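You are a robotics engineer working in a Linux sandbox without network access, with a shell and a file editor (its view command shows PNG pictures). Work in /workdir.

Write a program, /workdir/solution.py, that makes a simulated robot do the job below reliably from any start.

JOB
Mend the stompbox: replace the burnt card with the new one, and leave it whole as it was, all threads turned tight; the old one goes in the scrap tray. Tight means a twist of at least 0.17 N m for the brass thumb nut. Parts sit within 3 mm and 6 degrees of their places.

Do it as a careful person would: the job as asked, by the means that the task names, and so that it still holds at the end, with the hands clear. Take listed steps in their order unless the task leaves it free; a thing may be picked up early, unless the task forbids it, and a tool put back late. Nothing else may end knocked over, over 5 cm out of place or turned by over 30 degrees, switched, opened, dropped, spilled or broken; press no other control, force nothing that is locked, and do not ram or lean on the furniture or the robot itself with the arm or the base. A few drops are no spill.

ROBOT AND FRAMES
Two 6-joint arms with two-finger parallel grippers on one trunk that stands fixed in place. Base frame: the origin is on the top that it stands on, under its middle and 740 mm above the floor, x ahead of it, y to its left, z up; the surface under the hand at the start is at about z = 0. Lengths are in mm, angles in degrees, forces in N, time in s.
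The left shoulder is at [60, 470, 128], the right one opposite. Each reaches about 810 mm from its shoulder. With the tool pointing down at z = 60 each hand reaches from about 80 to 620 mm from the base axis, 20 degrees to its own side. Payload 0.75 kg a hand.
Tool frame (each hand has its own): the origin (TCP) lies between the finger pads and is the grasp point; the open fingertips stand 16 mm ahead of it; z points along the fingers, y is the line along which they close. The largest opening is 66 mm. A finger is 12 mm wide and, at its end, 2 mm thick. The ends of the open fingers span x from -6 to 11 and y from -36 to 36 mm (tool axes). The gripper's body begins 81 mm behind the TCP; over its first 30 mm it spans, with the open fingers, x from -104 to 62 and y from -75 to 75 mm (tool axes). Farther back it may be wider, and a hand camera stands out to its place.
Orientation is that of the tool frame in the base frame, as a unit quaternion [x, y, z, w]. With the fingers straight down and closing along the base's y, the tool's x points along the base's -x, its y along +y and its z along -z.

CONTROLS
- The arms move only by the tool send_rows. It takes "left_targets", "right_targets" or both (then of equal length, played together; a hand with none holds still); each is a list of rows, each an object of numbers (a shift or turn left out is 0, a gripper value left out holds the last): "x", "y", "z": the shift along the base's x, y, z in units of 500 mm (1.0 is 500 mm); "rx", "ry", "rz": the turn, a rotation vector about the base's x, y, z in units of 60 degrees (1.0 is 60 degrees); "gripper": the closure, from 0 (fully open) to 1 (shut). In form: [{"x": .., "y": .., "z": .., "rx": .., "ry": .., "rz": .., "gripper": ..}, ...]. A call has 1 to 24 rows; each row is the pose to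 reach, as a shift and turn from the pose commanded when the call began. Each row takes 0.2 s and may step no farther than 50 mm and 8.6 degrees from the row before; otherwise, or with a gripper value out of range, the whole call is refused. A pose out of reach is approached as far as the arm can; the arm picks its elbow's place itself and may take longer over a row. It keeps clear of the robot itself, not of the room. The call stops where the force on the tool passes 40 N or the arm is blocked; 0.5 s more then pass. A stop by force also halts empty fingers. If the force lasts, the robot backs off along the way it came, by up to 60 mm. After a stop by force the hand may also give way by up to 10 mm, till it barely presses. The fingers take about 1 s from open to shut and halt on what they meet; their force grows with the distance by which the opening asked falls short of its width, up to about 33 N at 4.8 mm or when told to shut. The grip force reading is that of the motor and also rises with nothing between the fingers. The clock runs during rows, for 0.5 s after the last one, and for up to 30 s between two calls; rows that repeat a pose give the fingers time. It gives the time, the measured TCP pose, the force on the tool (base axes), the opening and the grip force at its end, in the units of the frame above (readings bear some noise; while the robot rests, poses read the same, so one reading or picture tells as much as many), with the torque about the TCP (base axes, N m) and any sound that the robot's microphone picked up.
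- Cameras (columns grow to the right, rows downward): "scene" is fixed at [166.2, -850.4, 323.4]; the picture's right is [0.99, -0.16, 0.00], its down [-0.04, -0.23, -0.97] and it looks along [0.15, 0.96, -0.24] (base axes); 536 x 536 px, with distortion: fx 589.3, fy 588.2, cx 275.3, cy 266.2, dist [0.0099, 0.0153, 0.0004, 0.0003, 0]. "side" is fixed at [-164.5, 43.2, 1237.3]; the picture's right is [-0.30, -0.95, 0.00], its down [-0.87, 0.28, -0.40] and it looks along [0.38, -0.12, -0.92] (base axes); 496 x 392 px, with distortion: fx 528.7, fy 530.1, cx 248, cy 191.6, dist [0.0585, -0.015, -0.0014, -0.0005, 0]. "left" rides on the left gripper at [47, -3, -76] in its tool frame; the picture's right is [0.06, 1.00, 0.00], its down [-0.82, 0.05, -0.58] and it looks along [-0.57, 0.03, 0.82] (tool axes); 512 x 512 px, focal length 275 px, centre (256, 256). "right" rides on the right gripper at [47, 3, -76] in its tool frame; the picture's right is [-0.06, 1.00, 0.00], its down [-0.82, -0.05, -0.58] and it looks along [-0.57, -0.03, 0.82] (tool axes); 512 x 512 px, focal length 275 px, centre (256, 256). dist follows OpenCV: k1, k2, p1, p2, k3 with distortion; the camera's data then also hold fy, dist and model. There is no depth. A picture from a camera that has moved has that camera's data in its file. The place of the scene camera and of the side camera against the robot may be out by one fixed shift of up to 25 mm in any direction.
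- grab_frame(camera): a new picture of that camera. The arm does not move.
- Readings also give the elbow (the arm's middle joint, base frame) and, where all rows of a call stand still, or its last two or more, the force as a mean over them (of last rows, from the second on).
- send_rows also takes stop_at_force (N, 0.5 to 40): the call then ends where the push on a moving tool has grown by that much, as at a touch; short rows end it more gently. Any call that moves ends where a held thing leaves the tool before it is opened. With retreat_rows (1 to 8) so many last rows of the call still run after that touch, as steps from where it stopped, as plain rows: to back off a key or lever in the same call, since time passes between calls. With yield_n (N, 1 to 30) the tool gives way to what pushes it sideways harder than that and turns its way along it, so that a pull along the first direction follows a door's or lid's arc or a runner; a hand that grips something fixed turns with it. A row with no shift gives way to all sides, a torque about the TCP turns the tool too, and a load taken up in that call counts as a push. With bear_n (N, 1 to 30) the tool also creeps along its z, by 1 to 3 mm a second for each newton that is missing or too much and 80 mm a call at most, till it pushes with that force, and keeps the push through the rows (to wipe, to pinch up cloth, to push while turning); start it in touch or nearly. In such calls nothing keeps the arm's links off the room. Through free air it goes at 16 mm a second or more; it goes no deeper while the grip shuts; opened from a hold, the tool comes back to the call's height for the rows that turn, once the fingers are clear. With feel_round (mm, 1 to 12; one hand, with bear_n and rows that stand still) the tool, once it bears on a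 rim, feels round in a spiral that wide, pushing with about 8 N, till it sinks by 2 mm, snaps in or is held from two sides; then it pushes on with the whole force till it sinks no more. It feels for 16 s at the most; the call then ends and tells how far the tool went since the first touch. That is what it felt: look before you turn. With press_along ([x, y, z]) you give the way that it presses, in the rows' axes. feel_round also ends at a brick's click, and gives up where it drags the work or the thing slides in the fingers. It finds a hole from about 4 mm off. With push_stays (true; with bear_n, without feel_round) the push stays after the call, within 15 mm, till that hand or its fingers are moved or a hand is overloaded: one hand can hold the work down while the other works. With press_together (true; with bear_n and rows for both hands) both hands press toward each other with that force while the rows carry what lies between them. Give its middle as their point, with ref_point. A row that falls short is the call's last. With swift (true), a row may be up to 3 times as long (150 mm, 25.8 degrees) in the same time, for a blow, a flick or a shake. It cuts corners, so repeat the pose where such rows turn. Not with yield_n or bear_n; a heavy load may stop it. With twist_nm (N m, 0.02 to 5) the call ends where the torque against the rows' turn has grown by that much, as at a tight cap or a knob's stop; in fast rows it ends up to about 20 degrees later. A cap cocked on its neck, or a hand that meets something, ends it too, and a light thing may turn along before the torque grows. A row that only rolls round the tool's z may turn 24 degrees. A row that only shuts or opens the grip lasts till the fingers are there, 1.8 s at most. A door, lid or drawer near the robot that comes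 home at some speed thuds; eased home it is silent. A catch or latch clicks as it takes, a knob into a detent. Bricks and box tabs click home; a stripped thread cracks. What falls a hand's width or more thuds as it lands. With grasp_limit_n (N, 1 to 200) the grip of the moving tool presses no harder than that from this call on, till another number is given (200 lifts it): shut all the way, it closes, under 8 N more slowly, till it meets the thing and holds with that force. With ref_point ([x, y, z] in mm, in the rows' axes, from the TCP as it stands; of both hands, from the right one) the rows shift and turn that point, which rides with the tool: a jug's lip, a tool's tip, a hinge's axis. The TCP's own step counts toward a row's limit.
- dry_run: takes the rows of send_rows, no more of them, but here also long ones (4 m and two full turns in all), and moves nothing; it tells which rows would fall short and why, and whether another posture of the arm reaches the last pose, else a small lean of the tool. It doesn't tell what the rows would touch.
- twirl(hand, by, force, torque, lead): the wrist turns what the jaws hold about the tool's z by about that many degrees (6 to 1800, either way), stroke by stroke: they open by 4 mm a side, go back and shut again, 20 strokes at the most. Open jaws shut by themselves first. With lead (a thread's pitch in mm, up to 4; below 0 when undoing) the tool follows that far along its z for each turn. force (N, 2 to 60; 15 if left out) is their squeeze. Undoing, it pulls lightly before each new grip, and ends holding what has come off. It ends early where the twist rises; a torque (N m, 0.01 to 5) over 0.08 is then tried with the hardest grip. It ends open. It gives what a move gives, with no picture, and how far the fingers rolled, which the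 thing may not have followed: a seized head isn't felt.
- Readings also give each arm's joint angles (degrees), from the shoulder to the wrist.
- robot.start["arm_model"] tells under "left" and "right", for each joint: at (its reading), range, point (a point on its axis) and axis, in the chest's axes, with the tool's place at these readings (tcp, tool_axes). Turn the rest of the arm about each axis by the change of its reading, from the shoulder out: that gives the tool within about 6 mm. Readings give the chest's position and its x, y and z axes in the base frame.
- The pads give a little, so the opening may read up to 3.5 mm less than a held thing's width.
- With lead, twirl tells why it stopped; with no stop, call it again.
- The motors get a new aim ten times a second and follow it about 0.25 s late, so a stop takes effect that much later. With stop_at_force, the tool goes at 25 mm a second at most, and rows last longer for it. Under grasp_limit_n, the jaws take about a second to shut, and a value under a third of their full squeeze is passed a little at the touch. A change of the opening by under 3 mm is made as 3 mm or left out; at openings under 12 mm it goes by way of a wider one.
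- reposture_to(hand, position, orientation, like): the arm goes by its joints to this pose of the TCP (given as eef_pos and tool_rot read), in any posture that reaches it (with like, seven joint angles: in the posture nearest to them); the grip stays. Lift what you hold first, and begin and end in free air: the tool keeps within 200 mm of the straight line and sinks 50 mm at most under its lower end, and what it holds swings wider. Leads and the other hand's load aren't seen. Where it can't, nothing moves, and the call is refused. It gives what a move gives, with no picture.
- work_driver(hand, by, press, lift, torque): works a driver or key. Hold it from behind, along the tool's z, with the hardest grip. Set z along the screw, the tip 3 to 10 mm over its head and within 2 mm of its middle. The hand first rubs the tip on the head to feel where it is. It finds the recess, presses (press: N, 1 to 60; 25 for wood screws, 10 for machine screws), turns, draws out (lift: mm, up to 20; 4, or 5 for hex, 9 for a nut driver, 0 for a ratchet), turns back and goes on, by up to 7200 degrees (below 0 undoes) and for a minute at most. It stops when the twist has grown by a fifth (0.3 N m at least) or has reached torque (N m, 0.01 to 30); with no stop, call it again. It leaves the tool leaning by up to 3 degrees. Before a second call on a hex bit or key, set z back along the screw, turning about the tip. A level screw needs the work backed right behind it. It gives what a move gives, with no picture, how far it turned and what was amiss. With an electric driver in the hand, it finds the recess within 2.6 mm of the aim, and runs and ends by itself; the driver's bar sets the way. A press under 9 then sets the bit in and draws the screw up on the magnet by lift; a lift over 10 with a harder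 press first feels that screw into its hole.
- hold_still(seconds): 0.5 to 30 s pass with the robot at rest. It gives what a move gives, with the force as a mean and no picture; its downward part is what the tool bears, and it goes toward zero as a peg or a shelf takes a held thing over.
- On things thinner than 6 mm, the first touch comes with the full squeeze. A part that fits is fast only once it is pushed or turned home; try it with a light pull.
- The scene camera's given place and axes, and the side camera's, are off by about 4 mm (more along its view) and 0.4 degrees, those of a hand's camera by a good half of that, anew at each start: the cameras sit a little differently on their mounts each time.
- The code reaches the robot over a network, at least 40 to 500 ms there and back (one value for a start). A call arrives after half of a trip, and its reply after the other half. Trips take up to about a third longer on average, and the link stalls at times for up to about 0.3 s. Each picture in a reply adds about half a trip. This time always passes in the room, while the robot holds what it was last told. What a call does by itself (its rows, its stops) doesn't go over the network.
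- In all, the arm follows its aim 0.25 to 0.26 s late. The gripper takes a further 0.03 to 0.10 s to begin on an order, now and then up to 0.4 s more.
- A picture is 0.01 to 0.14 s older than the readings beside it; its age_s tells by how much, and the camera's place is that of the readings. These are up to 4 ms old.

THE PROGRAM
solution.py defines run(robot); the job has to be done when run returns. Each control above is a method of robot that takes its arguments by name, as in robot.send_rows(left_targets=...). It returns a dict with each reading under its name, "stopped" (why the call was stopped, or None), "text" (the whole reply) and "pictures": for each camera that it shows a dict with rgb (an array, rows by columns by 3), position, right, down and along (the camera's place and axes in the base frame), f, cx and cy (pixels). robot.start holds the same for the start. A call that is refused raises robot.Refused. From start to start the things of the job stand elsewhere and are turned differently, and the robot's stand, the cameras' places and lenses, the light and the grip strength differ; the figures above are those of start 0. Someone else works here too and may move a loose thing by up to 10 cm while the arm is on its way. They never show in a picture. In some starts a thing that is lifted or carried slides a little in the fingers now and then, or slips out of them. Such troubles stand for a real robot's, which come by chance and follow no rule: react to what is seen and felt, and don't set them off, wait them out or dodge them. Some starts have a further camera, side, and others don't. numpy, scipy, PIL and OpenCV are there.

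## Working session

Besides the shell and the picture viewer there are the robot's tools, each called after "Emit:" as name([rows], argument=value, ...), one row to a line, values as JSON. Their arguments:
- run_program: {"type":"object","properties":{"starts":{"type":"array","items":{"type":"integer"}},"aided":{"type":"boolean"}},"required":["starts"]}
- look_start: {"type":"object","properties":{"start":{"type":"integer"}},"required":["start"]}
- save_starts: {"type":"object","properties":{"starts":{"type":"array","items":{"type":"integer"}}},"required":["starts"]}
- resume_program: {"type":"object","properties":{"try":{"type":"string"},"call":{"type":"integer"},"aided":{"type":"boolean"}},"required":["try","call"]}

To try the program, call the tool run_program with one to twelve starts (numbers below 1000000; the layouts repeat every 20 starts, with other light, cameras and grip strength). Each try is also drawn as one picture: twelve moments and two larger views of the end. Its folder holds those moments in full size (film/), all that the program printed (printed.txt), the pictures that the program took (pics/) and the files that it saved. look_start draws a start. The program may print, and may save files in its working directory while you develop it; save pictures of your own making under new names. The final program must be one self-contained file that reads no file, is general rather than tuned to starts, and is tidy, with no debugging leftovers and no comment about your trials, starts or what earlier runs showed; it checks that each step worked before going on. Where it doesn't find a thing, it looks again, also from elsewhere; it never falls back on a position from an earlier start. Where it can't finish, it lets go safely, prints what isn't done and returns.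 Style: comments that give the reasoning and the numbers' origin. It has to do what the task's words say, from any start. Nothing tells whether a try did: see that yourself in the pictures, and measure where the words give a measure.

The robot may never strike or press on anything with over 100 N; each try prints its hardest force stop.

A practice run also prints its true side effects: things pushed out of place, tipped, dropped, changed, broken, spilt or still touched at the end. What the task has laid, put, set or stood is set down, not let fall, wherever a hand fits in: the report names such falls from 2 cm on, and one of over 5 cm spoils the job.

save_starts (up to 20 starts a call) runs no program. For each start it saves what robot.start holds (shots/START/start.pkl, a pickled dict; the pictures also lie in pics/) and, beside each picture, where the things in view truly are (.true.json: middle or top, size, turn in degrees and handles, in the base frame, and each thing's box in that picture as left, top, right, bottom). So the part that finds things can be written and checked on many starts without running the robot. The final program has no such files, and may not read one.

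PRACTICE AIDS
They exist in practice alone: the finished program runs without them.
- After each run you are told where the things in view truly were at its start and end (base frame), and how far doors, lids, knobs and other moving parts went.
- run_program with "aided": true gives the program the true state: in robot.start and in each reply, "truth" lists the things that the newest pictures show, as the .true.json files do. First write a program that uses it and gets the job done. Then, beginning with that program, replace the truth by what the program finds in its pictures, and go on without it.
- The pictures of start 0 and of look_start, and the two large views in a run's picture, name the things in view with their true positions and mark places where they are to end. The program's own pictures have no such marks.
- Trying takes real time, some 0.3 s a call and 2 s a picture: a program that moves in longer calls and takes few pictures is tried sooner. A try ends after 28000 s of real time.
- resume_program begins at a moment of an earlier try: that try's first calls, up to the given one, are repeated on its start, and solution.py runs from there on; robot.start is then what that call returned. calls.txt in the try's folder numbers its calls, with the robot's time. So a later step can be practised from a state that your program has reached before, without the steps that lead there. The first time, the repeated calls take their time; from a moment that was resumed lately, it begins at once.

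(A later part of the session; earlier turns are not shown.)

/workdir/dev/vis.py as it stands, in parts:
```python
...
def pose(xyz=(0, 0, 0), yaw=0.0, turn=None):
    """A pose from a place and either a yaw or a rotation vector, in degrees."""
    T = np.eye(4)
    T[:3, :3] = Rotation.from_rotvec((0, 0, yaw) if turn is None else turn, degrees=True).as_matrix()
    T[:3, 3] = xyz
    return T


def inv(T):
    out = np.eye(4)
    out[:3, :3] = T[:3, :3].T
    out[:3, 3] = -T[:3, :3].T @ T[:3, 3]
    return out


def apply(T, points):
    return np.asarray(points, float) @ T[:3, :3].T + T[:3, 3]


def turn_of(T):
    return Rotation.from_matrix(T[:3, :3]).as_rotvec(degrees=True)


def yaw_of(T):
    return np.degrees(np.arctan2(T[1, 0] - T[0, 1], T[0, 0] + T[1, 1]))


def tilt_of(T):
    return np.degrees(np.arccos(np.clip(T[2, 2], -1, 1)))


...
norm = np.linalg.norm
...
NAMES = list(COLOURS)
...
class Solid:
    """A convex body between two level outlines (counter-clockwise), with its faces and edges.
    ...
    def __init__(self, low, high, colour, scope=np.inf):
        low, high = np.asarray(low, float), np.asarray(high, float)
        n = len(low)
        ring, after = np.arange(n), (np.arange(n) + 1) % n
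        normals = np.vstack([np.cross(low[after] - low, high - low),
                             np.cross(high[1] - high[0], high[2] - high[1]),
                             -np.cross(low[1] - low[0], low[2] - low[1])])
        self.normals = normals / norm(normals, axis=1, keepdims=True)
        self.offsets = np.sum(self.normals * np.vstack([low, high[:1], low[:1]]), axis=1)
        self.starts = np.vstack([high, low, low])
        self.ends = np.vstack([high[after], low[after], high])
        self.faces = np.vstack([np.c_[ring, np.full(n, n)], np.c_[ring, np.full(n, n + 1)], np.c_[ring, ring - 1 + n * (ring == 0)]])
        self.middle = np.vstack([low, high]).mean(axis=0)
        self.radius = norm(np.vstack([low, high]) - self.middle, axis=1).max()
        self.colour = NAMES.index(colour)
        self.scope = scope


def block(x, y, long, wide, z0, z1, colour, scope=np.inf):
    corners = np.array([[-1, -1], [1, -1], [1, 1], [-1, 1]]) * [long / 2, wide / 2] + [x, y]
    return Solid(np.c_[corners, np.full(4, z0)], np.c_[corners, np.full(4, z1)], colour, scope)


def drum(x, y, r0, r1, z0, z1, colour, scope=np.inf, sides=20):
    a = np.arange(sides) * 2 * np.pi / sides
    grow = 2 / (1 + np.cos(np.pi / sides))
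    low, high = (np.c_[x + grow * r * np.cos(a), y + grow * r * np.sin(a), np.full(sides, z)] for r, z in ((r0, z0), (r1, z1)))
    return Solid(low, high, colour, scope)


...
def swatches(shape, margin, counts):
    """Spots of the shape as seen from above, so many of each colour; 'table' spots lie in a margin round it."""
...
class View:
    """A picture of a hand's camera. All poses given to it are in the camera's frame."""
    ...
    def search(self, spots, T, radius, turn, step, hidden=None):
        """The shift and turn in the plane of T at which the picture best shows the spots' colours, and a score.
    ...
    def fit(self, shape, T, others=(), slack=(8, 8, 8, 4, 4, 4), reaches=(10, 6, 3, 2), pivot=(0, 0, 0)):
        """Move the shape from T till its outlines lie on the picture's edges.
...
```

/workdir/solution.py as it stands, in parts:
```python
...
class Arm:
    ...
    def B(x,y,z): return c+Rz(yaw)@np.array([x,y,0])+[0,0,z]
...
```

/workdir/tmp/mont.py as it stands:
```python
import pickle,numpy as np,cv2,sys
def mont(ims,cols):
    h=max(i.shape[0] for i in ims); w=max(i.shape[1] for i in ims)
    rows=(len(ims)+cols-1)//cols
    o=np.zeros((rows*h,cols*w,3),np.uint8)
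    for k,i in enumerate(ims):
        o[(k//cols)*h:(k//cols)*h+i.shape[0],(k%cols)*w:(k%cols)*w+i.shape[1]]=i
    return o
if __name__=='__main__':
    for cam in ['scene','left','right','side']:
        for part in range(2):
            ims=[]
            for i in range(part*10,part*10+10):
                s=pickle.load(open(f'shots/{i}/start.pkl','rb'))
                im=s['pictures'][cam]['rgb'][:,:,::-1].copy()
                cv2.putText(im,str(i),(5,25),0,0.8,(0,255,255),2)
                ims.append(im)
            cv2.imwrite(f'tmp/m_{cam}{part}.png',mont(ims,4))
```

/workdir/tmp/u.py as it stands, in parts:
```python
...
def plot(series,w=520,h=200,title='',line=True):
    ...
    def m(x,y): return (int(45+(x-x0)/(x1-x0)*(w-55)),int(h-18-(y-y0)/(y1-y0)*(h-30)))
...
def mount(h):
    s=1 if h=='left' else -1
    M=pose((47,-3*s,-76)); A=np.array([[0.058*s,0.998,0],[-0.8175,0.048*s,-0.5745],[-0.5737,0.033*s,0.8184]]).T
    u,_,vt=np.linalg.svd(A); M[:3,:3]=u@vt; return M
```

```bash
cd /workdir; cat > dev/arm.py <<'E'


# ---------------------------------------------------------------- moving an arm

def between(A, B):
    """The shift and the turn (a rotation vector in degrees, base axes) that lead from pose A to pose B."""
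    return np.r_[B[:3, 3] - A[:3, 3], turn_of(B @ inv(A))]


def moved_by(T, change):
    out = pose(turn=change[3:]) @ T
    out[:3, 3] = T[:3, 3] + change[:3]
    return out


class Arm:
    """One arm, in the poses that its motors read.

    Each joint rests anywhere within a dead band round its command. A move therefore leads each joint by half
    its band and ends with the command in the band's middle, where the joint stops creeping. Middle and half
    width are learnt from where the joints come to rest.
    """

    def __init__(self, robot, side):
        self.robot, self.side = robot, side
        model = robot.start['arm_model'][side]
        self.used = [j for j in range(7) if norm(model['axis'][j]) > 0.5]
        chest = np.array(robot.start['chest position'])
        self.axes = np.array([np.array(model['axis'][j]) / norm(model['axis'][j]) for j in self.used])
        self.points = np.array(model['point'])[self.used] + chest
        self.zero = np.array(model['at'])[self.used]
        self.limits = np.array(model['range'])[self.used]
        self.note(robot.start, solve=False)
        self.home = self.read.copy()
        self.aim = self.read.copy()
        self.band = np.c_[np.zeros(6), [0.25, 0.8, 0.75, 0.3, 0.35, 0.4]]
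        self.doubt = np.tile(np.diag([0.4 ** 2, 0.1 ** 2]), (6, 1, 1))

    def note(self, reply, solve=True):
        self.reply = reply
        self.read = pose(reply[self.side + '_eef_pos'])
        self.read[:3, :3] = Rotation.from_quat(reply[self.side + '_tool_rot']).as_matrix()
        self.width = reply[self.side + '_grip_width']
        self.joints = np.array(reply[self.side + '_joint angles'])[self.used]
        if solve:
            self.joints = self.solve(self.read, self.joints)

    def forward(self, joints):
        """The tool's pose at these joint angles, and its change for a degree of each joint."""
        T, axes, points = np.eye(4), [], []
        turns = Rotation.from_rotvec(self.axes * (joints - self.zero)[:, None], degrees=True).as_matrix()
        for axis, point, turn in zip(self.axes, self.points, turns):
            axes.append(T[:3, :3] @ axis)
            points.append(apply(T, point))
            link = np.eye(4)
            link[:3, :3], link[:3, 3] = turn, point - turn @ point
            T = T @ link
        T = T @ self.home
        return T, np.c_[np.radians(np.cross(axes, T[:3, 3] - points)), axes].T

    def solve(self, T, joints):
        joints = joints.copy()
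        for _ in range(30):
            now, J = self.forward(joints)
            step = np.linalg.solve(J.T @ J + 1e-3 * np.eye(6), J.T @ between(now, T))
            joints += step / max(1, np.abs(step).max() / 15)
            if np.abs(step).max() < 0.003:
                break
        return joints

    def send(self, aims, grip=None, **options):
        """Play these commanded poses, one a row. Tells whether all of them ran."""
        for first in range(0, len(aims), 24):
            rows = [dict(zip(('x', 'y', 'z', 'rx', 'ry', 'rz'), map(float, between(self.aim, T) / ([500] * 3 + [60] * 3))))
                    for T in aims[first:first + 24]]
            if grip is not None:
                rows[0]['gripper'] = float(np.clip(1 - grip / 66.0, 0, 1))
            reply = self.robot.send_rows(**{self.side + '_targets': rows}, **options)
            self.note(reply)
            self.aim = aims[first:first + 24][-1]
            if reply['stopped'] or any('out of reach' in key for key in reply):
                self.lost()
                return False
        return True

    def lost(self):
        """The robot has set its command anew: take it as the band's middle, but with doubt."""
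        self.aim = self.forward(self.joints + self.band[:, 0])[0]
        self.doubt[:, 0, 0] += 0.6 ** 2

    def move(self, goal, step=30.0, grip=None, learn=True, **options):
        """Go straight to the goal, step mm a row at most."""
        change = between(self.read, goal)
        count = int(np.ceil(max(norm(change[:3]) / step, norm(change[3:]) / 6.0, 1)))
        start = joints = self.joints
        command = self.solve(self.aim, joints)
        middle, half = self.band.T
        lead, aims = np.zeros(6), []
        for k in range(1, count + 1):
            before, joints = joints, self.solve(moved_by(self.read, change * k / count), joints)
            lead = np.clip(lead + (joints - before) / 0.04, -1, 1)
            aims.append(self.forward(joints + middle + lead * half)[0])
        peak = joints + middle + lead * half
        aims += [aims[-1]] * 2 + [self.forward(joints + middle)[0]]
        done = self.send(self.spaced(aims), grip, **options)
        self.doubt[:, 0, 0] += 0.03 ** 2 + (0.01 * norm(joints - start)) ** 2
        self.dbg = dict(start=start, want=joints, got=self.joints, lead=lead, peak=peak, band=self.band.copy())
        if done and learn:
            for j in np.flatnonzero(np.abs(lead) == 1):
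                h = np.array([1, lead[j]])
                gain = self.doubt[j] @ h / (h @ self.doubt[j] @ h + 0.06 ** 2)
                self.band[j] += gain * np.clip(joints[j] - self.joints[j], -1.5, 1.5)
                self.doubt[j] -= np.outer(gain, h @ self.doubt[j])
        return done

    def spaced(self, aims):
        """These poses, with more between wherever a row would pass the 50 mm or 8.6 degrees allowed."""
        out = [self.aim]
        for T in aims:
            last, change = out[-1], between(out[-1], T)
            count = int(max(norm(change[:3]) / 48, norm(change[3:]) / 8)) + 1
            out += [moved_by(last, change * k / count) for k in range(1, count + 1)]
        return out[1:]
E
cat > dev/e3.py <<'E'
import pickle
np.set_printoptions(suppress=True,linewidth=200,precision=2)
DOWN=pose(turn=(0,180,0))
def run(robot):
    out=open('log.txt','w'); mv=[]
    rng=np.random.default_rng(1)
    L=Arm(robot,'left'); R=Arm(robot,'right')
    R.move(pose((250,-330,200))@DOWN)
    for c in ((250,0,130),(400,30,110),(300,230,100)):
        g=pose(c,20)@DOWN
        for i in range(9):
            s=[0,1,3,0.5,8,1,0.5,3,15][i]
            g=moved_by(g,np.r_[rng.normal(size=3)*s*[1,1,0.5],rng.normal(size=3)*min(s,2)*0.3])
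            for k in range(3 if i in(0,4,8) else 2):
                L.move(g); e=between(L.read,g); mv.append(L.dbg)
                print(i,s,k,e,'|',L.dbg['want']-L.dbg['got'],file=out)
            if i%4==0:
                L.note(robot.hold_still(seconds=3)); print('   hold',between(L.read,g),L.band.T.tolist() and '',file=out)
        print(L.band.T,file=out)
    pickle.dump(mv,open('mv.pkl','wb')); out.close()
E
cat dev/vis.py dev/arm.py dev/e3.py > solution.py
```

```text
(no output)
```

Emit:
run_program(starts=[9])

```text
start 9: the program ran to its end; ended at 128 s after 73 calls; force stops 0; side effects: none; picture: runs/005_start9/film.png
truly, at the start (base frame, mm): stompbox middle [239.0, 29.0, 29.0], turned -125.0 degrees; stompbox cover middle [266.0, 10.0, 28.0], turned -125.0 degrees; new card middle [360.0, 213.0, 22.0], turned -87.0 degrees; brass thumb nut middle [299.0, 55.0, 55.0], turned -125.0 degrees; brass thumb nut middle [234.0, -36.0, 55.0], turned -125.0 degrees; scrap tray top [360.0, -227.0, 4.0], turned -89.0 degrees; spares board middle [348.0, 212.0, 8.0], turned -87.0 degrees; scrap tray middle [360.0, -227.0, 13.0], turned -89.0 degrees; stompbox leaflet middle [649.0, -9.0, 133.0], turned -93.0 degrees; red synth plug middle [320.0, 455.0, 7.0], turned -90.0 degrees; blue synth plug middle [320.0, -456.0, 7.0], turned -90.0 degrees; red synth plug middle [320.0, 480.0, 7.0], turned -90.0 degrees; blue synth plug middle [320.0, -481.0, 7.0], turned -90.0 degrees; red synth lead middle [436.0, 468.0, 2.0]; blue synth lead middle [436.0, -468.0, 2.0]; yellow synth plug middle [320.0, 502.0, 7.0], turned -90.0 degrees
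truly, at the end (base frame, mm): stompbox middle [239.0, 29.0, 29.0], turned -125.0 degrees; stompbox cover middle [266.0, 10.0, 28.0], turned -125.0 degrees; new card middle [360.0, 213.0, 22.0], turned -87.0 degrees; brass thumb nut middle [299.0, 55.0, 55.0], turned -125.0 degrees; brass thumb nut middle [234.0, -36.0, 55.0], turned -125.0 degrees; scrap tray top [360.0, -227.0, 4.0], turned -89.0 degrees; spares board middle [348.0, 212.0, 8.0], turned -87.0 degrees; red synth plug middle [320.0, 455.0, 7.0], turned -90.0 degrees; scrap tray middle [360.0, -227.0, 13.0], turned -89.0 degrees; blue synth plug middle [320.0, -456.0, 7.0], turned -90.0 degrees; red synth plug middle [320.0, 480.0, 7.0], turned -90.0 degrees; blue synth plug middle [320.0, -481.0, 7.0], turned -90.0 degrees; green synth plug middle [320.0, -502.0, 7.0], turned -90.0 degrees; yellow synth plug middle [320.0, 502.0, 7.0], turned -90.0 degrees; red synth lead middle [436.0, 468.0, 2.0]; green synth plug middle [320.0, -527.0, 7.0], turned -90.0 degrees
```

```bash
cd /workdir; cat $(ls -d runs/* | tail -1)/log.txt
```

```text
0 0 0 [ 0.7  -0.1   4.4  -0.76  1.03 -0.04] | [-0.56 -0.28 -0.39  1.24  0.33 -0.7 ]
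0 0 1 [-0.5  -0.3  -1.2   0.17 -0.32  0.08] | [ 0.21  0.08  0.1  -0.36 -0.14  0.31]
0 0 2 [-0.2  -3.    4.2  -0.64 -0.35  0.19] | [ 0.18 -0.04 -0.74 -0.08  0.06  0.38]
   hold [-0.3  -2.7   3.5  -0.52 -0.33  0.19] 
1 1 0 [-0.54  0.68 -1.72  0.18  0.14 -0.23] | [ 0.    0.02  0.3   0.06 -0.1  -0.23]
1 1 1 [ 0.16  0.48 -0.32  0.11 -0.1   0.13] | [ 0.02 -0.03  0.12 -0.14 -0.02  0.16]
2 3 0 [-0.45 -0.91 -0.14 -0.1  -0.18 -0.29] | [ 0.14  0.03 -0.03 -0.13 -0.16 -0.15]
2 3 1 [-0.05 -1.31 -0.64 -0.32 -0.22  0.06] | [ 0.09 -0.02  0.15 -0.08 -0.52  0.17]
3 0.5 0 [ 0.06  0.56 -0.54  0.09  0.05 -0.01] | [-0.04 -0.03  0.15  0.02 -0.02 -0.05]
3 0.5 1 [ 0.46 -0.24 -0.74 -0.03  0.03  0.1 ] | [-0.05  0.1  -0.02  0.04 -0.08  0.04]
4 8 0 [ 3.07  1.45  0.96  0.12 -0.12  0.34] | [-0.32 -0.05 -0.11 -0.15  0.23  0.04]
4 8 1 [-0.33 -1.35  0.26 -0.26  0.05 -0.13] | [ 0.03  0.09 -0.2   0.13 -0.12 -0.1 ]
4 8 2 [-0.13  0.35 -0.04  0.23 -0.1  -0.01] | [ 0.07  0.07 -0.11 -0.17  0.23  0.06]
   hold [-0.23  0.35 -0.34  0.23 -0.1  -0.01] 
5 1 0 [-1.01 -1.36 -1.03 -0.06 -0.06 -0.15] | [ 0.17  0.19 -0.13 -0.04 -0.13  0.02]
5 1 1 [-1.81  0.64  0.27  0.17 -0.02 -0.15] | [ 0.2  -0.17  0.25 -0.07  0.08  0.05]
6 0.5 0 [ 1.03 -0.08  0.02 -0.22  0.07 -0.25] | [-0.16 -0.05  0.09  0.13 -0.22 -0.41]
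6 0.5 1 [1.03 0.62 0.72 0.15 0.02 0.33] | [-0.12  0.05 -0.23 -0.03  0.32  0.21]
7 3 0 [-0.68  0.38 -0.23 -0.14 -0.02  0.03] | [ 0.05 -0.27  0.52  0.02 -0.38  0.08]
7 3 1 [-0.18  0.08 -0.03  0.2   0.04  0.03] | [ 0.03  0.15 -0.25 -0.03  0.31  0.06]
8 15 0 [-1.58 -0.65 -0.23  0.04 -0.05 -0.17] | [ 0.22  0.03 -0.01 -0.06 -0.    0.05]
8 15 1 [-0.08 -0.45 -0.53 -0.14  0.27 -0.16] | [-0.09  0.08 -0.03  0.3  -0.08 -0.27]
8 15 2 [ 1.32 -0.05 -0.63 -0.05 -0.18  0.42] | [-0.08  0.03  0.06 -0.15 -0.21  0.35]
   hold [ 1.22  0.15 -1.03 -0.05 -0.18  0.42] 
[[-0.33 -0.16 -0.63  0.86  0.01 -0.35]
 [ 0.19  0.72  0.38  0.06  0.21  0.17]]
0 0 0 [-2.5  -2.9   0.4   0.15 -0.21 -0.17] | [ 0.48  0.28 -0.59 -0.26  0.3   0.3 ]
0 0 1 [ 0.5   1.8  -0.8   0.34  0.06  0.19] | [-0.1  -0.04  0.22 -0.16  0.12  0.09]
0 0 2 [ 0.    0.6   2.2   0.07  0.25 -0.04] | [-0.09  0.13 -0.66  0.15  0.74 -0.12]
   hold [ 0.1   0.8   2.1   0.07  0.25 -0.04] 
1 1 0 [ 1.55  1.67  1.41 -0.07 -0.13  0.05] | [-0.21 -0.28  0.25 -0.06 -0.1  -0.16]
1 1 1 [ 2.25  0.47  2.91 -0.25 -0.39  0.16] | [-0.16 -0.15 -0.28 -0.15 -0.01 -0.  ]
2 3 0 [ 1.06  0.15 -3.76 -0.04  0.01 -0.01] | [-0.11  0.1   0.53  0.03 -0.66 -0.13]
2 3 1 [ 1.06  0.05  1.34 -0.15 -0.01  0.1 ] | [-0.12  0.07 -0.39  0.08  0.19 -0.01]
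3 0.5 0 [ 0.36  0.93 -0.4   0.21 -0.03  0.01] | [-0.03 -0.    0.08 -0.15  0.07 -0.03]
3 0.5 1 [-0.24 -0.27 -0.6  -0.02 -0.07  0.01] | [ 0.05 -0.05  0.21 -0.04 -0.22  0.06]
4 8 0 [-1.12  0.16 -1.5   0.36  0.16  0.1 ] | [ 0.12  0.17 -0.03 -0.09  0.24  0.21]
4 8 1 [-1.12 -1.14 -1.4  -0.11  0.2  -0.01] | [ 0.08  0.1   0.08  0.22 -0.15  0.09]
4 8 2 [ 0.88 -0.74  0.2  -0.03 -0.25 -0.01] | [ 0.04  0.18 -0.38 -0.18  0.01  0.02]
   hold [ 0.48 -0.74 -0.5   0.08 -0.23 -0.01] 
5 1 0 [ 0.46 -0.16 -0.02 -0.19  0.09 -0.  ] | [-0.09  0.03 -0.05  0.18 -0.07 -0.08]
5 1 1 [ 0.66 -0.06 -0.02 -0.07  0.11 -0.  ] | [-0.1   0.18 -0.32  0.13  0.16 -0.09]
6 0.5 0 [ 1.    0.57 -0.44  0.08 -0.17 -0.21] | [-0.05 -0.    0.09 -0.18 -0.13 -0.27]
6 0.5 1 [-1.    1.47 -0.04  0.36  0.23  0.02] | [ 0.   -0.11  0.22 -0.04  0.32  0.02]
7 3 0 [-0.82  0.37  1.92  0.18  0.01 -0.05] | [ 0.08 -0.07 -0.23 -0.11  0.46  0.03]
7 3 1 [-0.32 -1.13 -0.38 -0.31  0.16 -0.05] | [-0.01  0.06 -0.05  0.31 -0.16 -0.05]
8 15 0 [ 0.5   0.71 -0.44 -0.02 -0.01  0.21] | [-0.09 -0.11  0.29  0.   -0.2   0.13]
8 15 1 [-0.2   1.51  0.26  0.19  0.14 -0.03] | [-0.08 -0.16  0.25 -0.    0.14 -0.11]
8 15 2 [-0.9   0.11  0.36  0.07  0.12 -0.03] | [ 0.05 -0.06  0.03  0.05  0.15  0.02]
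   hold [-0.7   0.01  0.46  0.07  0.12 -0.03] 
[[-0.23 -0.01 -1.24  0.52  0.7  -0.17]
 [ 0.22  0.76  0.31  0.05  0.15  0.19]]
0 0 0 [ -1.3    2.2  -10.1    0.76   0.95  -0.17] | [-0.19  1.09  0.76  0.15 -0.64 -0.42]
0 0 1 [ 0.6  -1.8   2.8  -0.31 -0.87 -0.17] | [ 0.38 -0.44 -0.04 -0.43 -0.35  0.39]
0 0 2 [ 0.4   0.   -0.6   0.11  0.02 -0.04] | [-0.01  0.15 -0.07 -0.07  0.01 -0.01]
   hold [ 0.3   0.1  -0.7   0.11  0.02 -0.04] 
1 1 0 [-0.97  0.21  0.54  0.19  0.05  0.03] | [ 0.15 -0.08 -0.01 -0.11  0.27  0.23]
1 1 1 [ 0.33 -0.89 -1.26 -0.12 -0.12 -0.2 ] | [ 0.07  0.14  0.08 -0.   -0.41 -0.13]
2 3 0 [ 0.71 -1.26  3.64 -0.38 -0.34  0.01] | [ 0.05 -0.37 -0.31  0.04  0.17  0.05]
2 3 1 [-0.79  1.94 -1.56  0.43  0.39 -0.1 ] | [-0.12  0.14  0.15 -0.04  0.28 -0.2 ]
3 0.5 0 [-1.52  0.53 -1.77 -0.08  0.14  0.22] | [ 0.02 -0.08  0.48  0.18 -0.35  0.17]
3 0.5 1 [-0.52  0.73 -0.67  0.17  0.07  0.22] | [ 0.01  0.    0.14 -0.07  0.02  0.26]
4 8 0 [ 0.14  0.06 -0.57  0.21  0.08 -0.13] | [ 0.03  0.18 -0.11 -0.1   0.13 -0.05]
4 8 1 [ 0.04 -1.34  0.93 -0.36 -0.01  0.22] | [ 0.01 -0.07 -0.11  0.27 -0.08  0.11]
4 8 2 [ 0.94 -0.84 -0.17  0.02 -0.18 -0.24] | [ 0.07  0.16 -0.17 -0.15 -0.1  -0.1 ]
   hold [ 0.94 -0.74 -0.37  0.02 -0.18 -0.24] 
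5 1 0 [ 1.84 -2.27  2.08 -0.52 -0.59 -0.25] | [ 0.08 -0.15 -0.26 -0.05 -0.37 -0.15]
5 1 1 [ 0.54 -0.27 -0.32  0.06  0.09  0.2 ] | [-0.04  0.19 -0.17  0.02  0.09  0.15]
6 0.5 0 [0.4  0.02 0.62 0.15 0.02 0.03] | [ 0.    0.06 -0.21 -0.1   0.26  0.08]
6 0.5 1 [-0.1  -0.28  2.02 -0.19 -0.04  0.03] | [-0.02 -0.25 -0.11  0.12  0.2  -0.04]
7 3 0 [ 1.    0.75  0.74 -0.1   0.07  0.08] | [-0.27 -0.05 -0.1   0.13  0.12 -0.25]
7 3 1 [-1.1  -0.35 -1.26  0.12  0.11  0.08] | [ 0.18  0.11  0.13 -0.01 -0.08  0.26]
8 15 0 [-1.53  1.45 -2.49  0.54  0.25 -0.18] | [ 0.13  0.22  0.27 -0.22  0.08  0.06]
8 15 1 [ 0.27 -0.95  0.91 -0.46 -0.04 -0.17] | [-0.09 -0.15 -0.01  0.33 -0.19 -0.43]
8 15 2 [-0.13  0.35 -1.09  0.2   0.19 -0.07] | [-0.03  0.21 -0.03 -0.    0.1  -0.09]
   hold [-0.33  0.35 -0.89  0.2   0.19 -0.07] 
[[-0.16  1.03 -0.67  0.45 -0.05 -0.46]
 [ 0.23  0.68  0.35  0.04  0.13  0.17]]
```

```bash
cd /workdir; cat > dev/e4.py <<'E'
import pickle
np.set_printoptions(suppress=True,linewidth=200,precision=2)
DOWN=pose(turn=(0,180,0))
def run(robot):
    mv=[]
    L=Arm(robot,'left'); R=Arm(robot,'right')
    R.move(pose((250,-330,200))@DOWN)
    L.move(pose((300,50,130),20)@DOWN); L.move(pose((300,50,130),20)@DOWN)
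    q0=L.solve(L.aim,L.joints)
    sc=np.array([0.4,1,1,0.5,0.5,0.5])
    seq=list(np.arange(0,1.5,0.1))+list(np.arange(1.5,-1.5,-0.1))+list(np.arange(-1.5,0.01,0.1))+[0,0,2,2,2,2,1,1,1,-2,-2,-2,-2,-1,-1,-1]+[3,3,2,2,-3,-3,-2,-2]
    for a in seq:
        L.send([L.forward(q0+a*sc)[0]]); mv.append((a*sc,L.joints-q0,np.array(L.reply['left_joint angles'])[L.used]-q0,L.reply['t'],L.read[:3,3]))
    pickle.dump(mv,open('mv.pkl','wb'))
E
cat dev/vis.py dev/arm.py dev/e4.py > solution.py
cat > tmp/t9.py <<'E'
from u import *
import glob
mv=pickle.load(open(sorted(glob.glob('runs/*'))[-1]+'/mv.pkl','rb'))
C,Q,Q2,t,P=[np.array([m[i] for m in mv]) for i in range(5)]
ims=[]; n=np.arange(len(C))
for j in range(6): ims+=[plot([(n,Q[:,j]),(n,C[:,j]),(n,Q2[:,j])],1000,230,title=f'q{j} blue, cmd orange, joint reading green'),plot([(C[:61,j],Q[:61,j])],500,230)]
cv2.imwrite('tmp/v.png',np.vstack([np.hstack(ims[2*j:2*j+2]) for j in range(6)]))
E
```

```text
(no output)
```

Emit:
run_program(starts=[9], aided=true)

```text
start 9: the program crashed; ended at 70 s after 81 calls; force stops 0; side effects: none; picture: runs/006_start9/film.png
truly, at the start (base frame, mm): stompbox middle [239.0, 29.0, 29.0], turned -125.0 degrees; stompbox cover middle [266.0, 10.0, 28.0], turned -125.0 degrees; new card middle [360.0, 213.0, 22.0], turned -87.0 degrees; brass thumb nut middle [299.0, 55.0, 55.0], turned -125.0 degrees; brass thumb nut middle [234.0, -36.0, 55.0], turned -125.0 degrees; scrap tray top [360.0, -227.0, 4.0], turned -89.0 degrees; spares board middle [348.0, 212.0, 8.0], turned -87.0 degrees; scrap tray middle [360.0, -227.0, 13.0], turned -89.0 degrees; stompbox leaflet middle [649.0, -9.0, 133.0], turned -93.0 degrees; red synth plug middle [320.0, 455.0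, 7.0], turned -90.0 degrees; blue synth plug middle [320.0, -456.0, 7.0], turned -90.0 degrees; red synth plug middle [320.0, 480.0, 7.0], turned -90.0 degrees; blue synth plug middle [320.0, -481.0, 7.0], turned -90.0 degrees; red synth lead middle [436.0, 468.0, 2.0]; blue synth lead middle [436.0, -468.0, 2.0]; yellow synth plug middle [320.0, 502.0, 7.0], turned -90.0 degrees
truly, at the end (base frame, mm): stompbox middle [239.0, 29.0, 29.0], turned -125.0 degrees; stompbox cover middle [266.0, 10.0, 28.0], turned -125.0 degrees; new card middle [360.0, 213.0, 22.0], turned -87.0 degrees; brass thumb nut middle [299.0, 55.0, 55.0], turned -125.0 degrees; brass thumb nut middle [234.0, -36.0, 55.0], turned -125.0 degrees; scrap tray top [360.0, -227.0, 4.0], turned -89.0 degrees; spares board middle [348.0, 212.0, 8.0], turned -87.0 degrees; scrap tray middle [360.0, -227.0, 13.0], turned -89.0 degrees; blue synth plug middle [320.0, -456.0, 7.0], turned -90.0 degrees; blue synth plug middle [320.0, -481.0, 7.0], turned -90.0 degrees; green synth plug middle [320.0, -502.0, 7.0], turned -90.0 degrees; green synth plug middle [320.0, -527.0, 7.0], turned -90.0 degrees; white synth plug middle [320.0, -548.0, 7.0], turned -90.0 degrees; blue synth lead middle [436.0, -468.0, 2.0]; white synth plug middle [320.0, -573.0, 7.0], turned -90.0 degrees; stompbox leaflet middle [649.0, -9.0, 133.0], turned -93.0 degrees
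Traceback (most recent call last):
  File "solution.py", line 421, in run
    L.send([L.forward(q0+a*sc)[0]]); mv.append((a*sc,L.joints-q0,np.array(L.reply['left_joint angles'])[L.used]-q0,L.reply['t'],L.read[:3,3]))
    ~~~~~~^^^^^^^^^^^^^^^^^^^^^^^^^
  File "solution.py", line 363, in send
    reply = self.robot.send_rows(**{self.side + '_targets': rows}, **options)
Refused: row 1 steps farther than a row can; nothing moved
```

```bash
cd /workdir; python3 tmp/t9.py
```

```text
Traceback (most recent call last):
  File "/workdir/tmp/t9.py", line 3, in <module>
    mv=pickle.load(open(sorted(glob.glob('runs/*'))[-1]+'/mv.pkl','rb'))
                   ~~~~^^^^^^^^^^^^^^^^^^^^^^^^^^^^^^^^^^^^^^^^^^^^^^^^
FileNotFoundError: [Errno 2] No such file or directory: 'runs/006_start9/mv.pkl'
```

View /workdir/tmp/v.png

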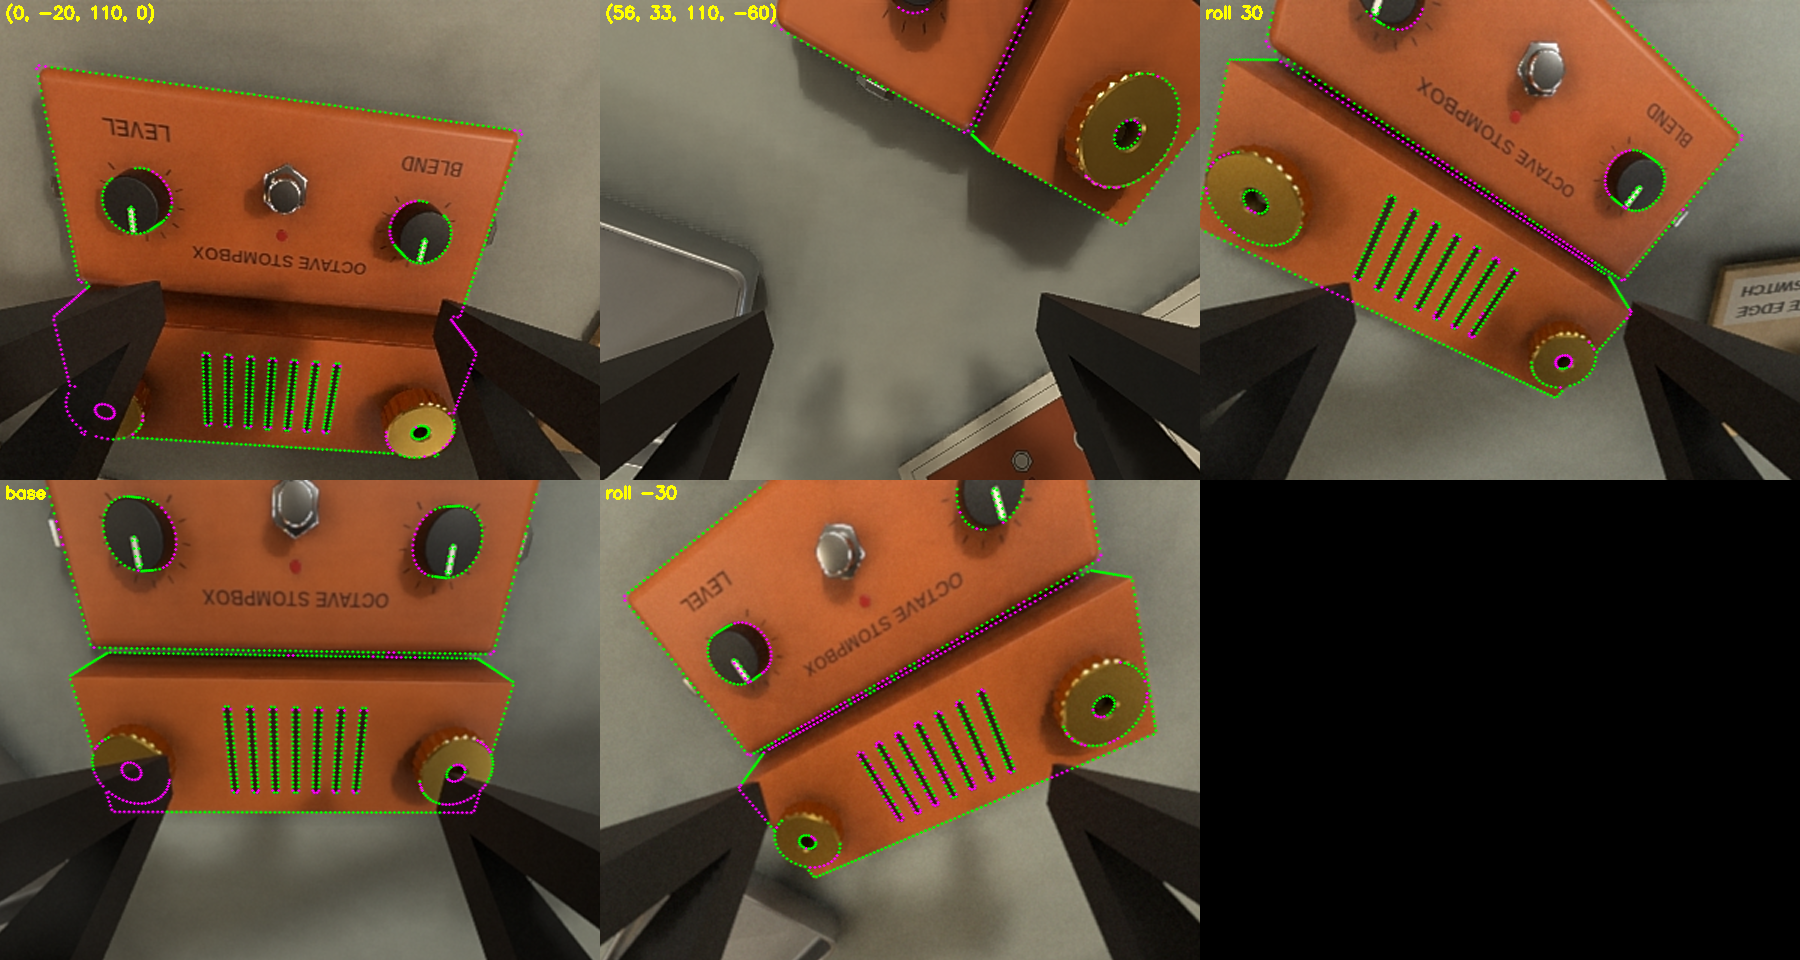

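```bash
cd /workdir; sed -i 's/L.send(\[L.forward(q0+a\*sc)\[0\]\])/L.send(L.spaced([L.forward(q0+a*sc)[0]]))/' dev/e4.py; cat dev/vis.py dev/arm.py dev/e4.py > solution.py; rm tmp/v.png
```

```text
(no output)
```

Emit:
run_program(starts=[9], aided=true)

```text
start 9: the program ran to its end; ended at 77 s after 88 calls; force stops 0; side effects: none; picture: runs/007_start9/film.png
truly, at the start (base frame, mm): stompbox middle [239.0, 29.0, 29.0], turned -125.0 degrees; stompbox cover middle [266.0, 10.0, 28.0], turned -125.0 degrees; new card middle [360.0, 213.0, 22.0], turned -87.0 degrees; brass thumb nut middle [299.0, 55.0, 55.0], turned -125.0 degrees; brass thumb nut middle [234.0, -36.0, 55.0], turned -125.0 degrees; scrap tray top [360.0, -227.0, 4.0], turned -89.0 degrees; spares board middle [348.0, 212.0, 8.0], turned -87.0 degrees; scrap tray middle [360.0, -227.0, 13.0], turned -89.0 degrees; stompbox leaflet middle [649.0, -9.0, 133.0], turned -93.0 degrees; red synth plug middle [320.0, 455.0, 7.0], turned -90.0 degrees; blue synth plug middle [320.0, -456.0, 7.0], turned -90.0 degrees; red synth plug middle [320.0, 480.0, 7.0], turned -90.0 degrees; blue synth plug middle [320.0, -481.0, 7.0], turned -90.0 degrees; red synth lead middle [436.0, 468.0, 2.0]; blue synth lead middle [436.0, -468.0, 2.0]; yellow synth plug middle [320.0, 502.0, 7.0], turned -90.0 degrees
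truly, at the end (base frame, mm): stompbox middle [239.0, 29.0, 29.0], turned -125.0 degrees; stompbox cover middle [266.0, 10.0, 28.0], turned -125.0 degrees; new card middle [360.0, 213.0, 22.0], turned -87.0 degrees; brass thumb nut middle [299.0, 55.0, 55.0], turned -125.0 degrees; brass thumb nut middle [234.0, -36.0, 55.0], turned -125.0 degrees; scrap tray top [360.0, -227.0, 4.0], turned -89.0 degrees; spares board middle [348.0, 212.0, 8.0], turned -87.0 degrees; scrap tray middle [360.0, -227.0, 13.0], turned -89.0 degrees; blue synth plug middle [320.0, -456.0, 7.0], turned -90.0 degrees; blue synth plug middle [320.0, -481.0, 7.0], turned -90.0 degrees; green synth plug middle [320.0, -502.0, 7.0], turned -90.0 degrees; green synth plug middle [320.0, -527.0, 7.0], turned -90.0 degrees; white synth plug middle [320.0, -548.0, 7.0], turned -90.0 degrees; blue synth lead middle [436.0, -468.0, 2.0]; white synth plug middle [320.0, -573.0, 7.0], turned -90.0 degrees; stompbox leaflet middle [649.0, -9.0, 133.0], turned -93.0 degrees
```

```bash
cd /workdir; python3 tmp/t9.py
```

```text
(no output)
```

View /workdir/tmp/v.png

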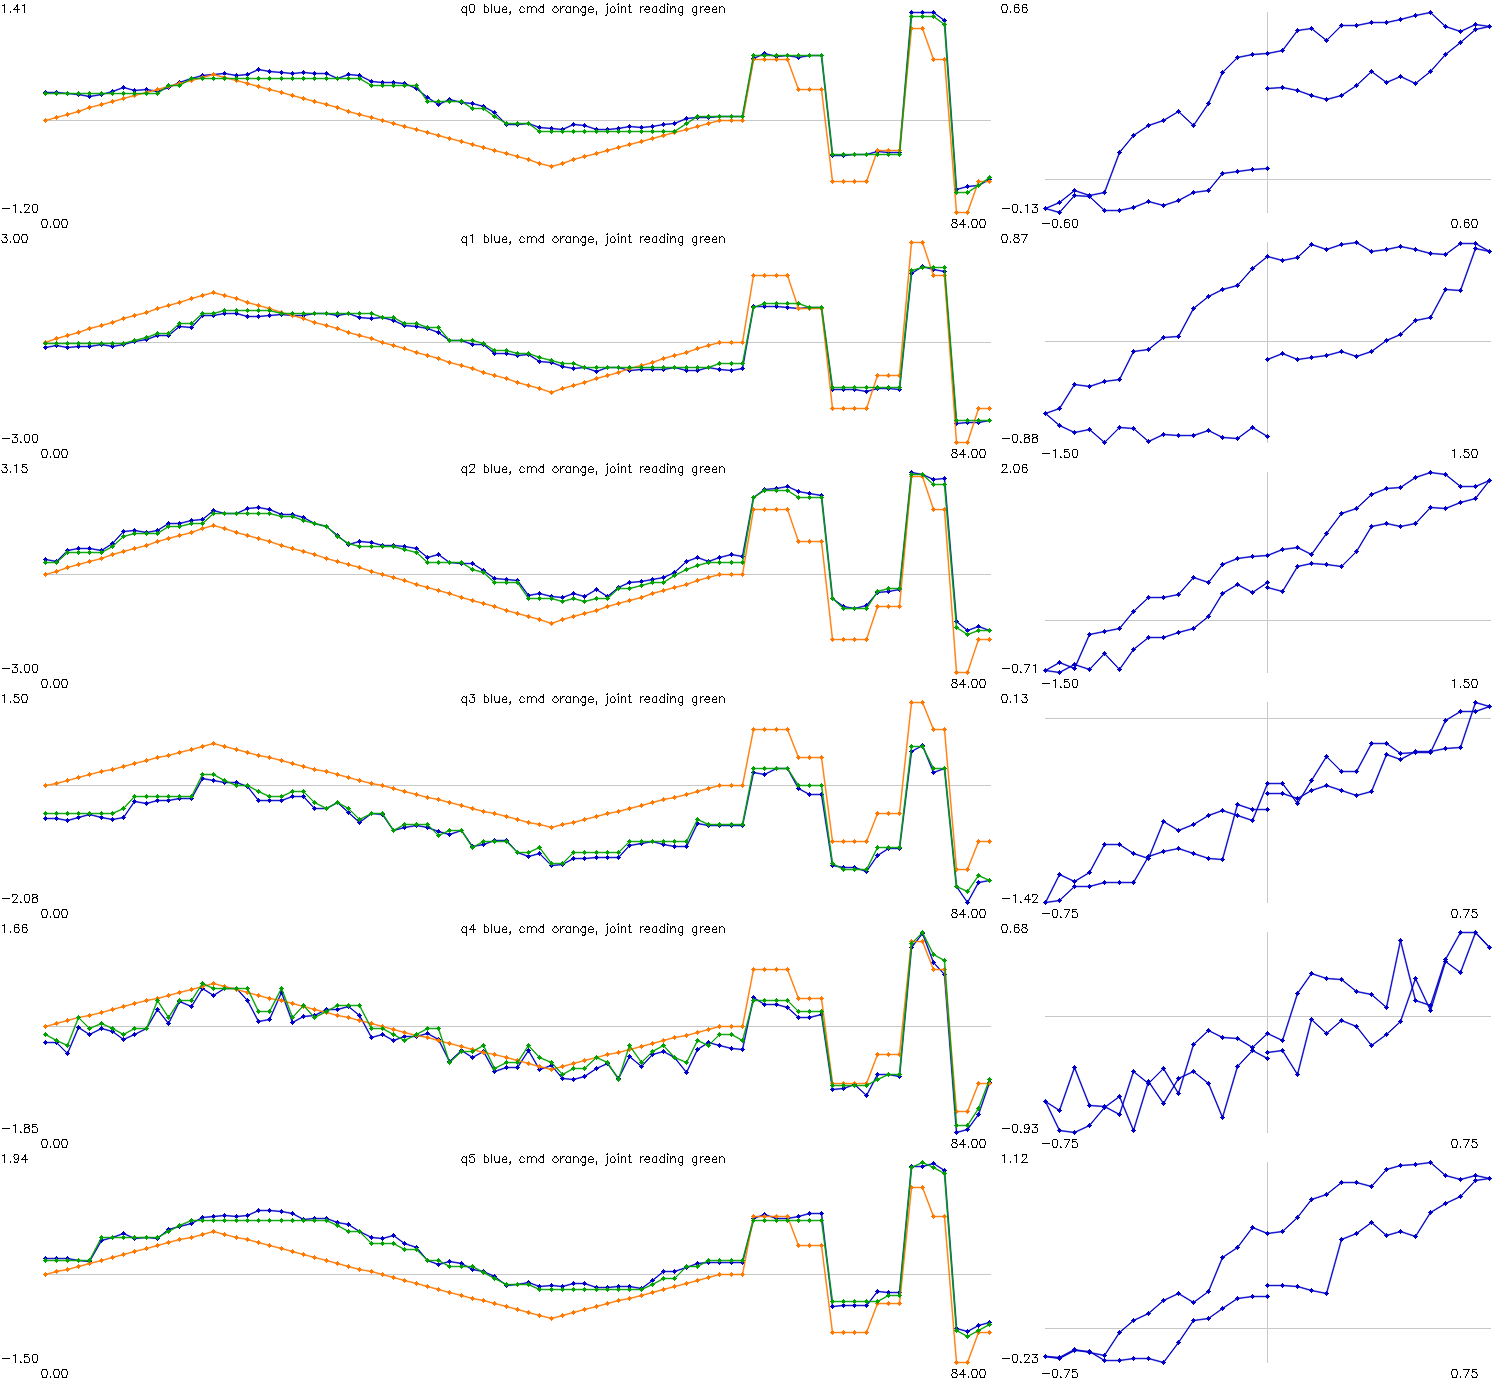

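```bash
cd /workdir; python3 - <<'E'
s=open('dev/arm.py').read()
s=s.replace("[0.25, 0.8, 0.75, 0.3, 0.35, 0.4]","[0.24, 0.75, 0.35, 0.08, 0.12, 0.2]").replace("np.diag([0.4 ** 2, 0.1 ** 2])","np.diag([0.4 ** 2, 0.05 ** 2])").replace("@ h + 0.06 ** 2)","@ h + 0.12 ** 2)")
s=s.replace("0.03 ** 2 + (0.01 * norm(joints - start)) ** 2","0.02 ** 2 + (0.01 * norm(joints - start)) ** 2")
s=s.replace("        command = self.solve(self.aim, joints)\n","").replace("(joints - before) / 0.04","(joints - before) / 0.12")
open('dev/arm.py','w').write(s)
E
cat > dev/parts.py <<'E'


# ---------------------------------------------------------------- the parts (mm, measured on them)

def fingers(opening):
    shape = []
    for side in (-1, 1):
        low = np.array([[-15.7, 4.2, -24], [15.8, 4.2, -24], [15.8, 24.1, -24], [-15.7, 24.1, -24]])
        high = np.array([[-0.7, 0, 16], [9.1, 0, 16], [9.1, 2.2, 16], [-0.7, 2.2, 16]])
        low, high = (((ring + [0, opening / 2, 0]) * [1, side, 1])[::side] for ring in (low, high))
        shape.append(Solid(low, high, 'black'))
    return shape


def shifted(shape, xyz):
    return [Solid(solid.low + xyz, solid.high + xyz, NAMES[solid.colour], solid.scope) for solid in shape]


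BODY = [block(0, -30.2, 150, 65.6, 9, 24.6, 'orange'), block(0, 0, 150, 126, 5, 9, 'plate', 0), drum(0, -39, 7, 5, 25, 42, 'unknown', 0)]
for x in (-47.1, 47.1):
    BODY += [drum(x, -30.1, 9, 8.5, 25, 39.9, 'black'), block(x, -26.1, 1.4, 7.4, 39.9, 39.95, 'white', 2)]
COVER = [block(0, 0, 150, 52, 1, 38, 'orange')] + [block(8 * k, 0, 2.4, 33.8, 38, 38.05, 'black', 2) for k in range(-3, 4)]
NUT = [drum(0, 0, 12.5, 12.5, 16.4, 16.5, 'brass'), drum(0, 0, 12, 12, 5, 16, 'unknown', 0), drum(0, 0, 3.2, 3.2, 16.5, 16.55, 'black', 3)]
E
python3 - <<'E'
s=open('/workdir/dev/vis.py').read()
s=s.replace("        n = len(low)\n","        self.low, self.high, n = low, high, len(low)\n")
open('/workdir/dev/vis.py','w').write(s)
E
cat > dev/hand0.py <<'E'
import pickle, os
np.set_printoptions(suppress=True,linewidth=200,precision=2)
DOWN=pose(turn=(0,180,0))
LOG=[]; OUT=open('log.txt','w')
def say(*a): print(*a,file=OUT,flush=True)
def brief(r,side):
    return (r['t'],r['stopped'],r[side+'_eef_pos'],'f',r[side+'_ft_force'],'tq',r[side+'_torque'],'w',r[side+'_grip_width'],r[side+'_finger_force'],'q6',r[side+'_joint angles'][6],{k:v for k,v in r.items() if not k.startswith(('left_','right_','chest','left joints','right joints')) and k not in('t','text','stopped','truth','pictures')})
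class Hand(Arm):
    def __init__(self,robot,side,state=None):
        super().__init__(robot,side)
        self.lean=np.eye(4)
        if state: self.given,self.mount,self.lean=state; return
        v=View(robot.start['pictures'][side])
        self.given=inv(self.read)@v.read
        F=v.fit(fingers(self.width),inv(self.given),slack=(3,3,3,.3,.3,.3),reaches=(20,14,8,4,2),pivot=self.given[:3,3])
        self.mount=inv(F.T); say(side,'mount',self.mount[:3,3],F.share)
    def tool(self,read=None):
        read=self.read if read is None else read
        T=self.lean@read; T[:3,3]=read[:3,3]; return T
    def unlean(self,T):
        R=inv(self.lean)@T; R[:3,3]=T[:3,3]; return R
    def go(self,T,tol=None,tries=4,**kw):
        ok=self.move(self.unlean(T),**kw)
        for _ in range(tries):
            e=between(self.tool(),T)
            if not ok or tol is None or (norm(e[:2])<tol and abs(e[2])<2*tol and norm(e[3:])<1.5*tol): break
            ok=self.move(self.unlean(T))
        return ok
    def look(self,tag='',cam=None):
        r=self.robot.grab_frame(camera=cam or self.side); P=r['pictures'][cam or self.side]
        v=View(P)
        if not cam:
            v.hand=v.read@inv(self.given)
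        LOG.append(dict(tag=tag,hand=self.side,pic=P,w=self.width,mount=self.mount,lean=self.lean,given=self.given,truth=r.get('truth')))
        return v
    def find(self,shape,spots,W,tag='',radius=0,pivot=(0,0,0),level=True,**kw):
        v=self.look(tag); cam=self.tool(v.hand)@self.mount
        T=inv(cam)@W
        if radius: T,sc=v.search(spots,T,radius,8,3)
        F=v.fit(shape,T,[(fingers(self.width),inv(self.mount))],pivot=pivot,reaches=(12,8,5,3,2) if radius else (6,4,2),**kw)
        W=cam@F.T
        LOG[-1]['T']=F.T
        if level:
            z=W[:3,2]; ax=np.cross(z,[0,0,1]); self.lean=pose(turn=np.degrees(np.arcsin(norm(ax)))*ax/(norm(ax)+1e-9))@self.lean
            W=self.tool(v.hand)@self.mount@F.T
        say(tag,'share %.2f'%F.share,F.count,'W',W[:3,3],'%.2f'%yaw_of(W),'tilt %.1f'%tilt_of(W),'lean',turn_of(self.lean),'tool in part',(inv(W)@self.tool(v.hand))[:3,3])
        return W
def thing(r,name,k=0):
    t=[t for t in r['truth'] if t['name']==name and 'centre' in t][k]
    return pose((*t['centre'][:2],0),t['yaw'])
def tr(r,*names): return [(t['name'],t['centre'],t['yaw'],t['tilt']) for t in r['truth'] if t['name'] in names and 'centre' in t]
SHUT=BODY+shifted(COVER,(0,33,9))
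WHOLE=SHUT+shifted(NUT,(-56,33,47))+shifted(NUT,(56,33,47))
SP=swatches(WHOLE,12,dict(orange=120,black=50,brass=40,table=100))
E
cat > dev/e5.py <<'E'
def run(robot):
  try:
    L=Hand(robot,'left'); R=Hand(robot,'right')
    W=thing(robot.start,'stompbox')
    R.go(pose((250,-330,200))@DOWN)
    def at(x,y,z,a=90): return W@pose((x,y,z),a)@DOWN
    L.go(at(0,20,130)); W=L.find(WHOLE,SP,W,'box',24,(0,20,40))
    L.go(at(-56,33,100),grip=42); W=L.find(WHOLE,SP,W,'box',12,(0,20,40))
    L.go(at(-56,33,86),tol=0.6); W=L.find(WHOLE,SP,W,'over nut',0,(0,20,40))
    L.go(at(-56,33,67),tol=0.6,step=10); W=L.find(WHOLE,SP,W,'at nut',0,(0,20,40))
    pickle.dump(((L.given,L.mount,L.lean),(R.given,R.mount,R.lean),W),open('state.pkl','wb'))
    for k in range(4):
        r=robot.twirl(hand='left',by=-360,lead=-1.0,force=25); L.note(r); say(brief(r,'left')); say(tr(r,'brass thumb nut','stompbox'))
        if k==0: say(r['text'][-400:])
        v=L.look('after twirl'); say(tr(LOG[-1],'brass thumb nut','stompbox'))
        if L.width<26: break
  finally:
    pickle.dump(LOG,open('log.pkl','wb'))
E
cat dev/vis.py dev/arm.py dev/parts.py dev/hand0.py dev/e5.py > solution.py
```

```text
(no output)
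```

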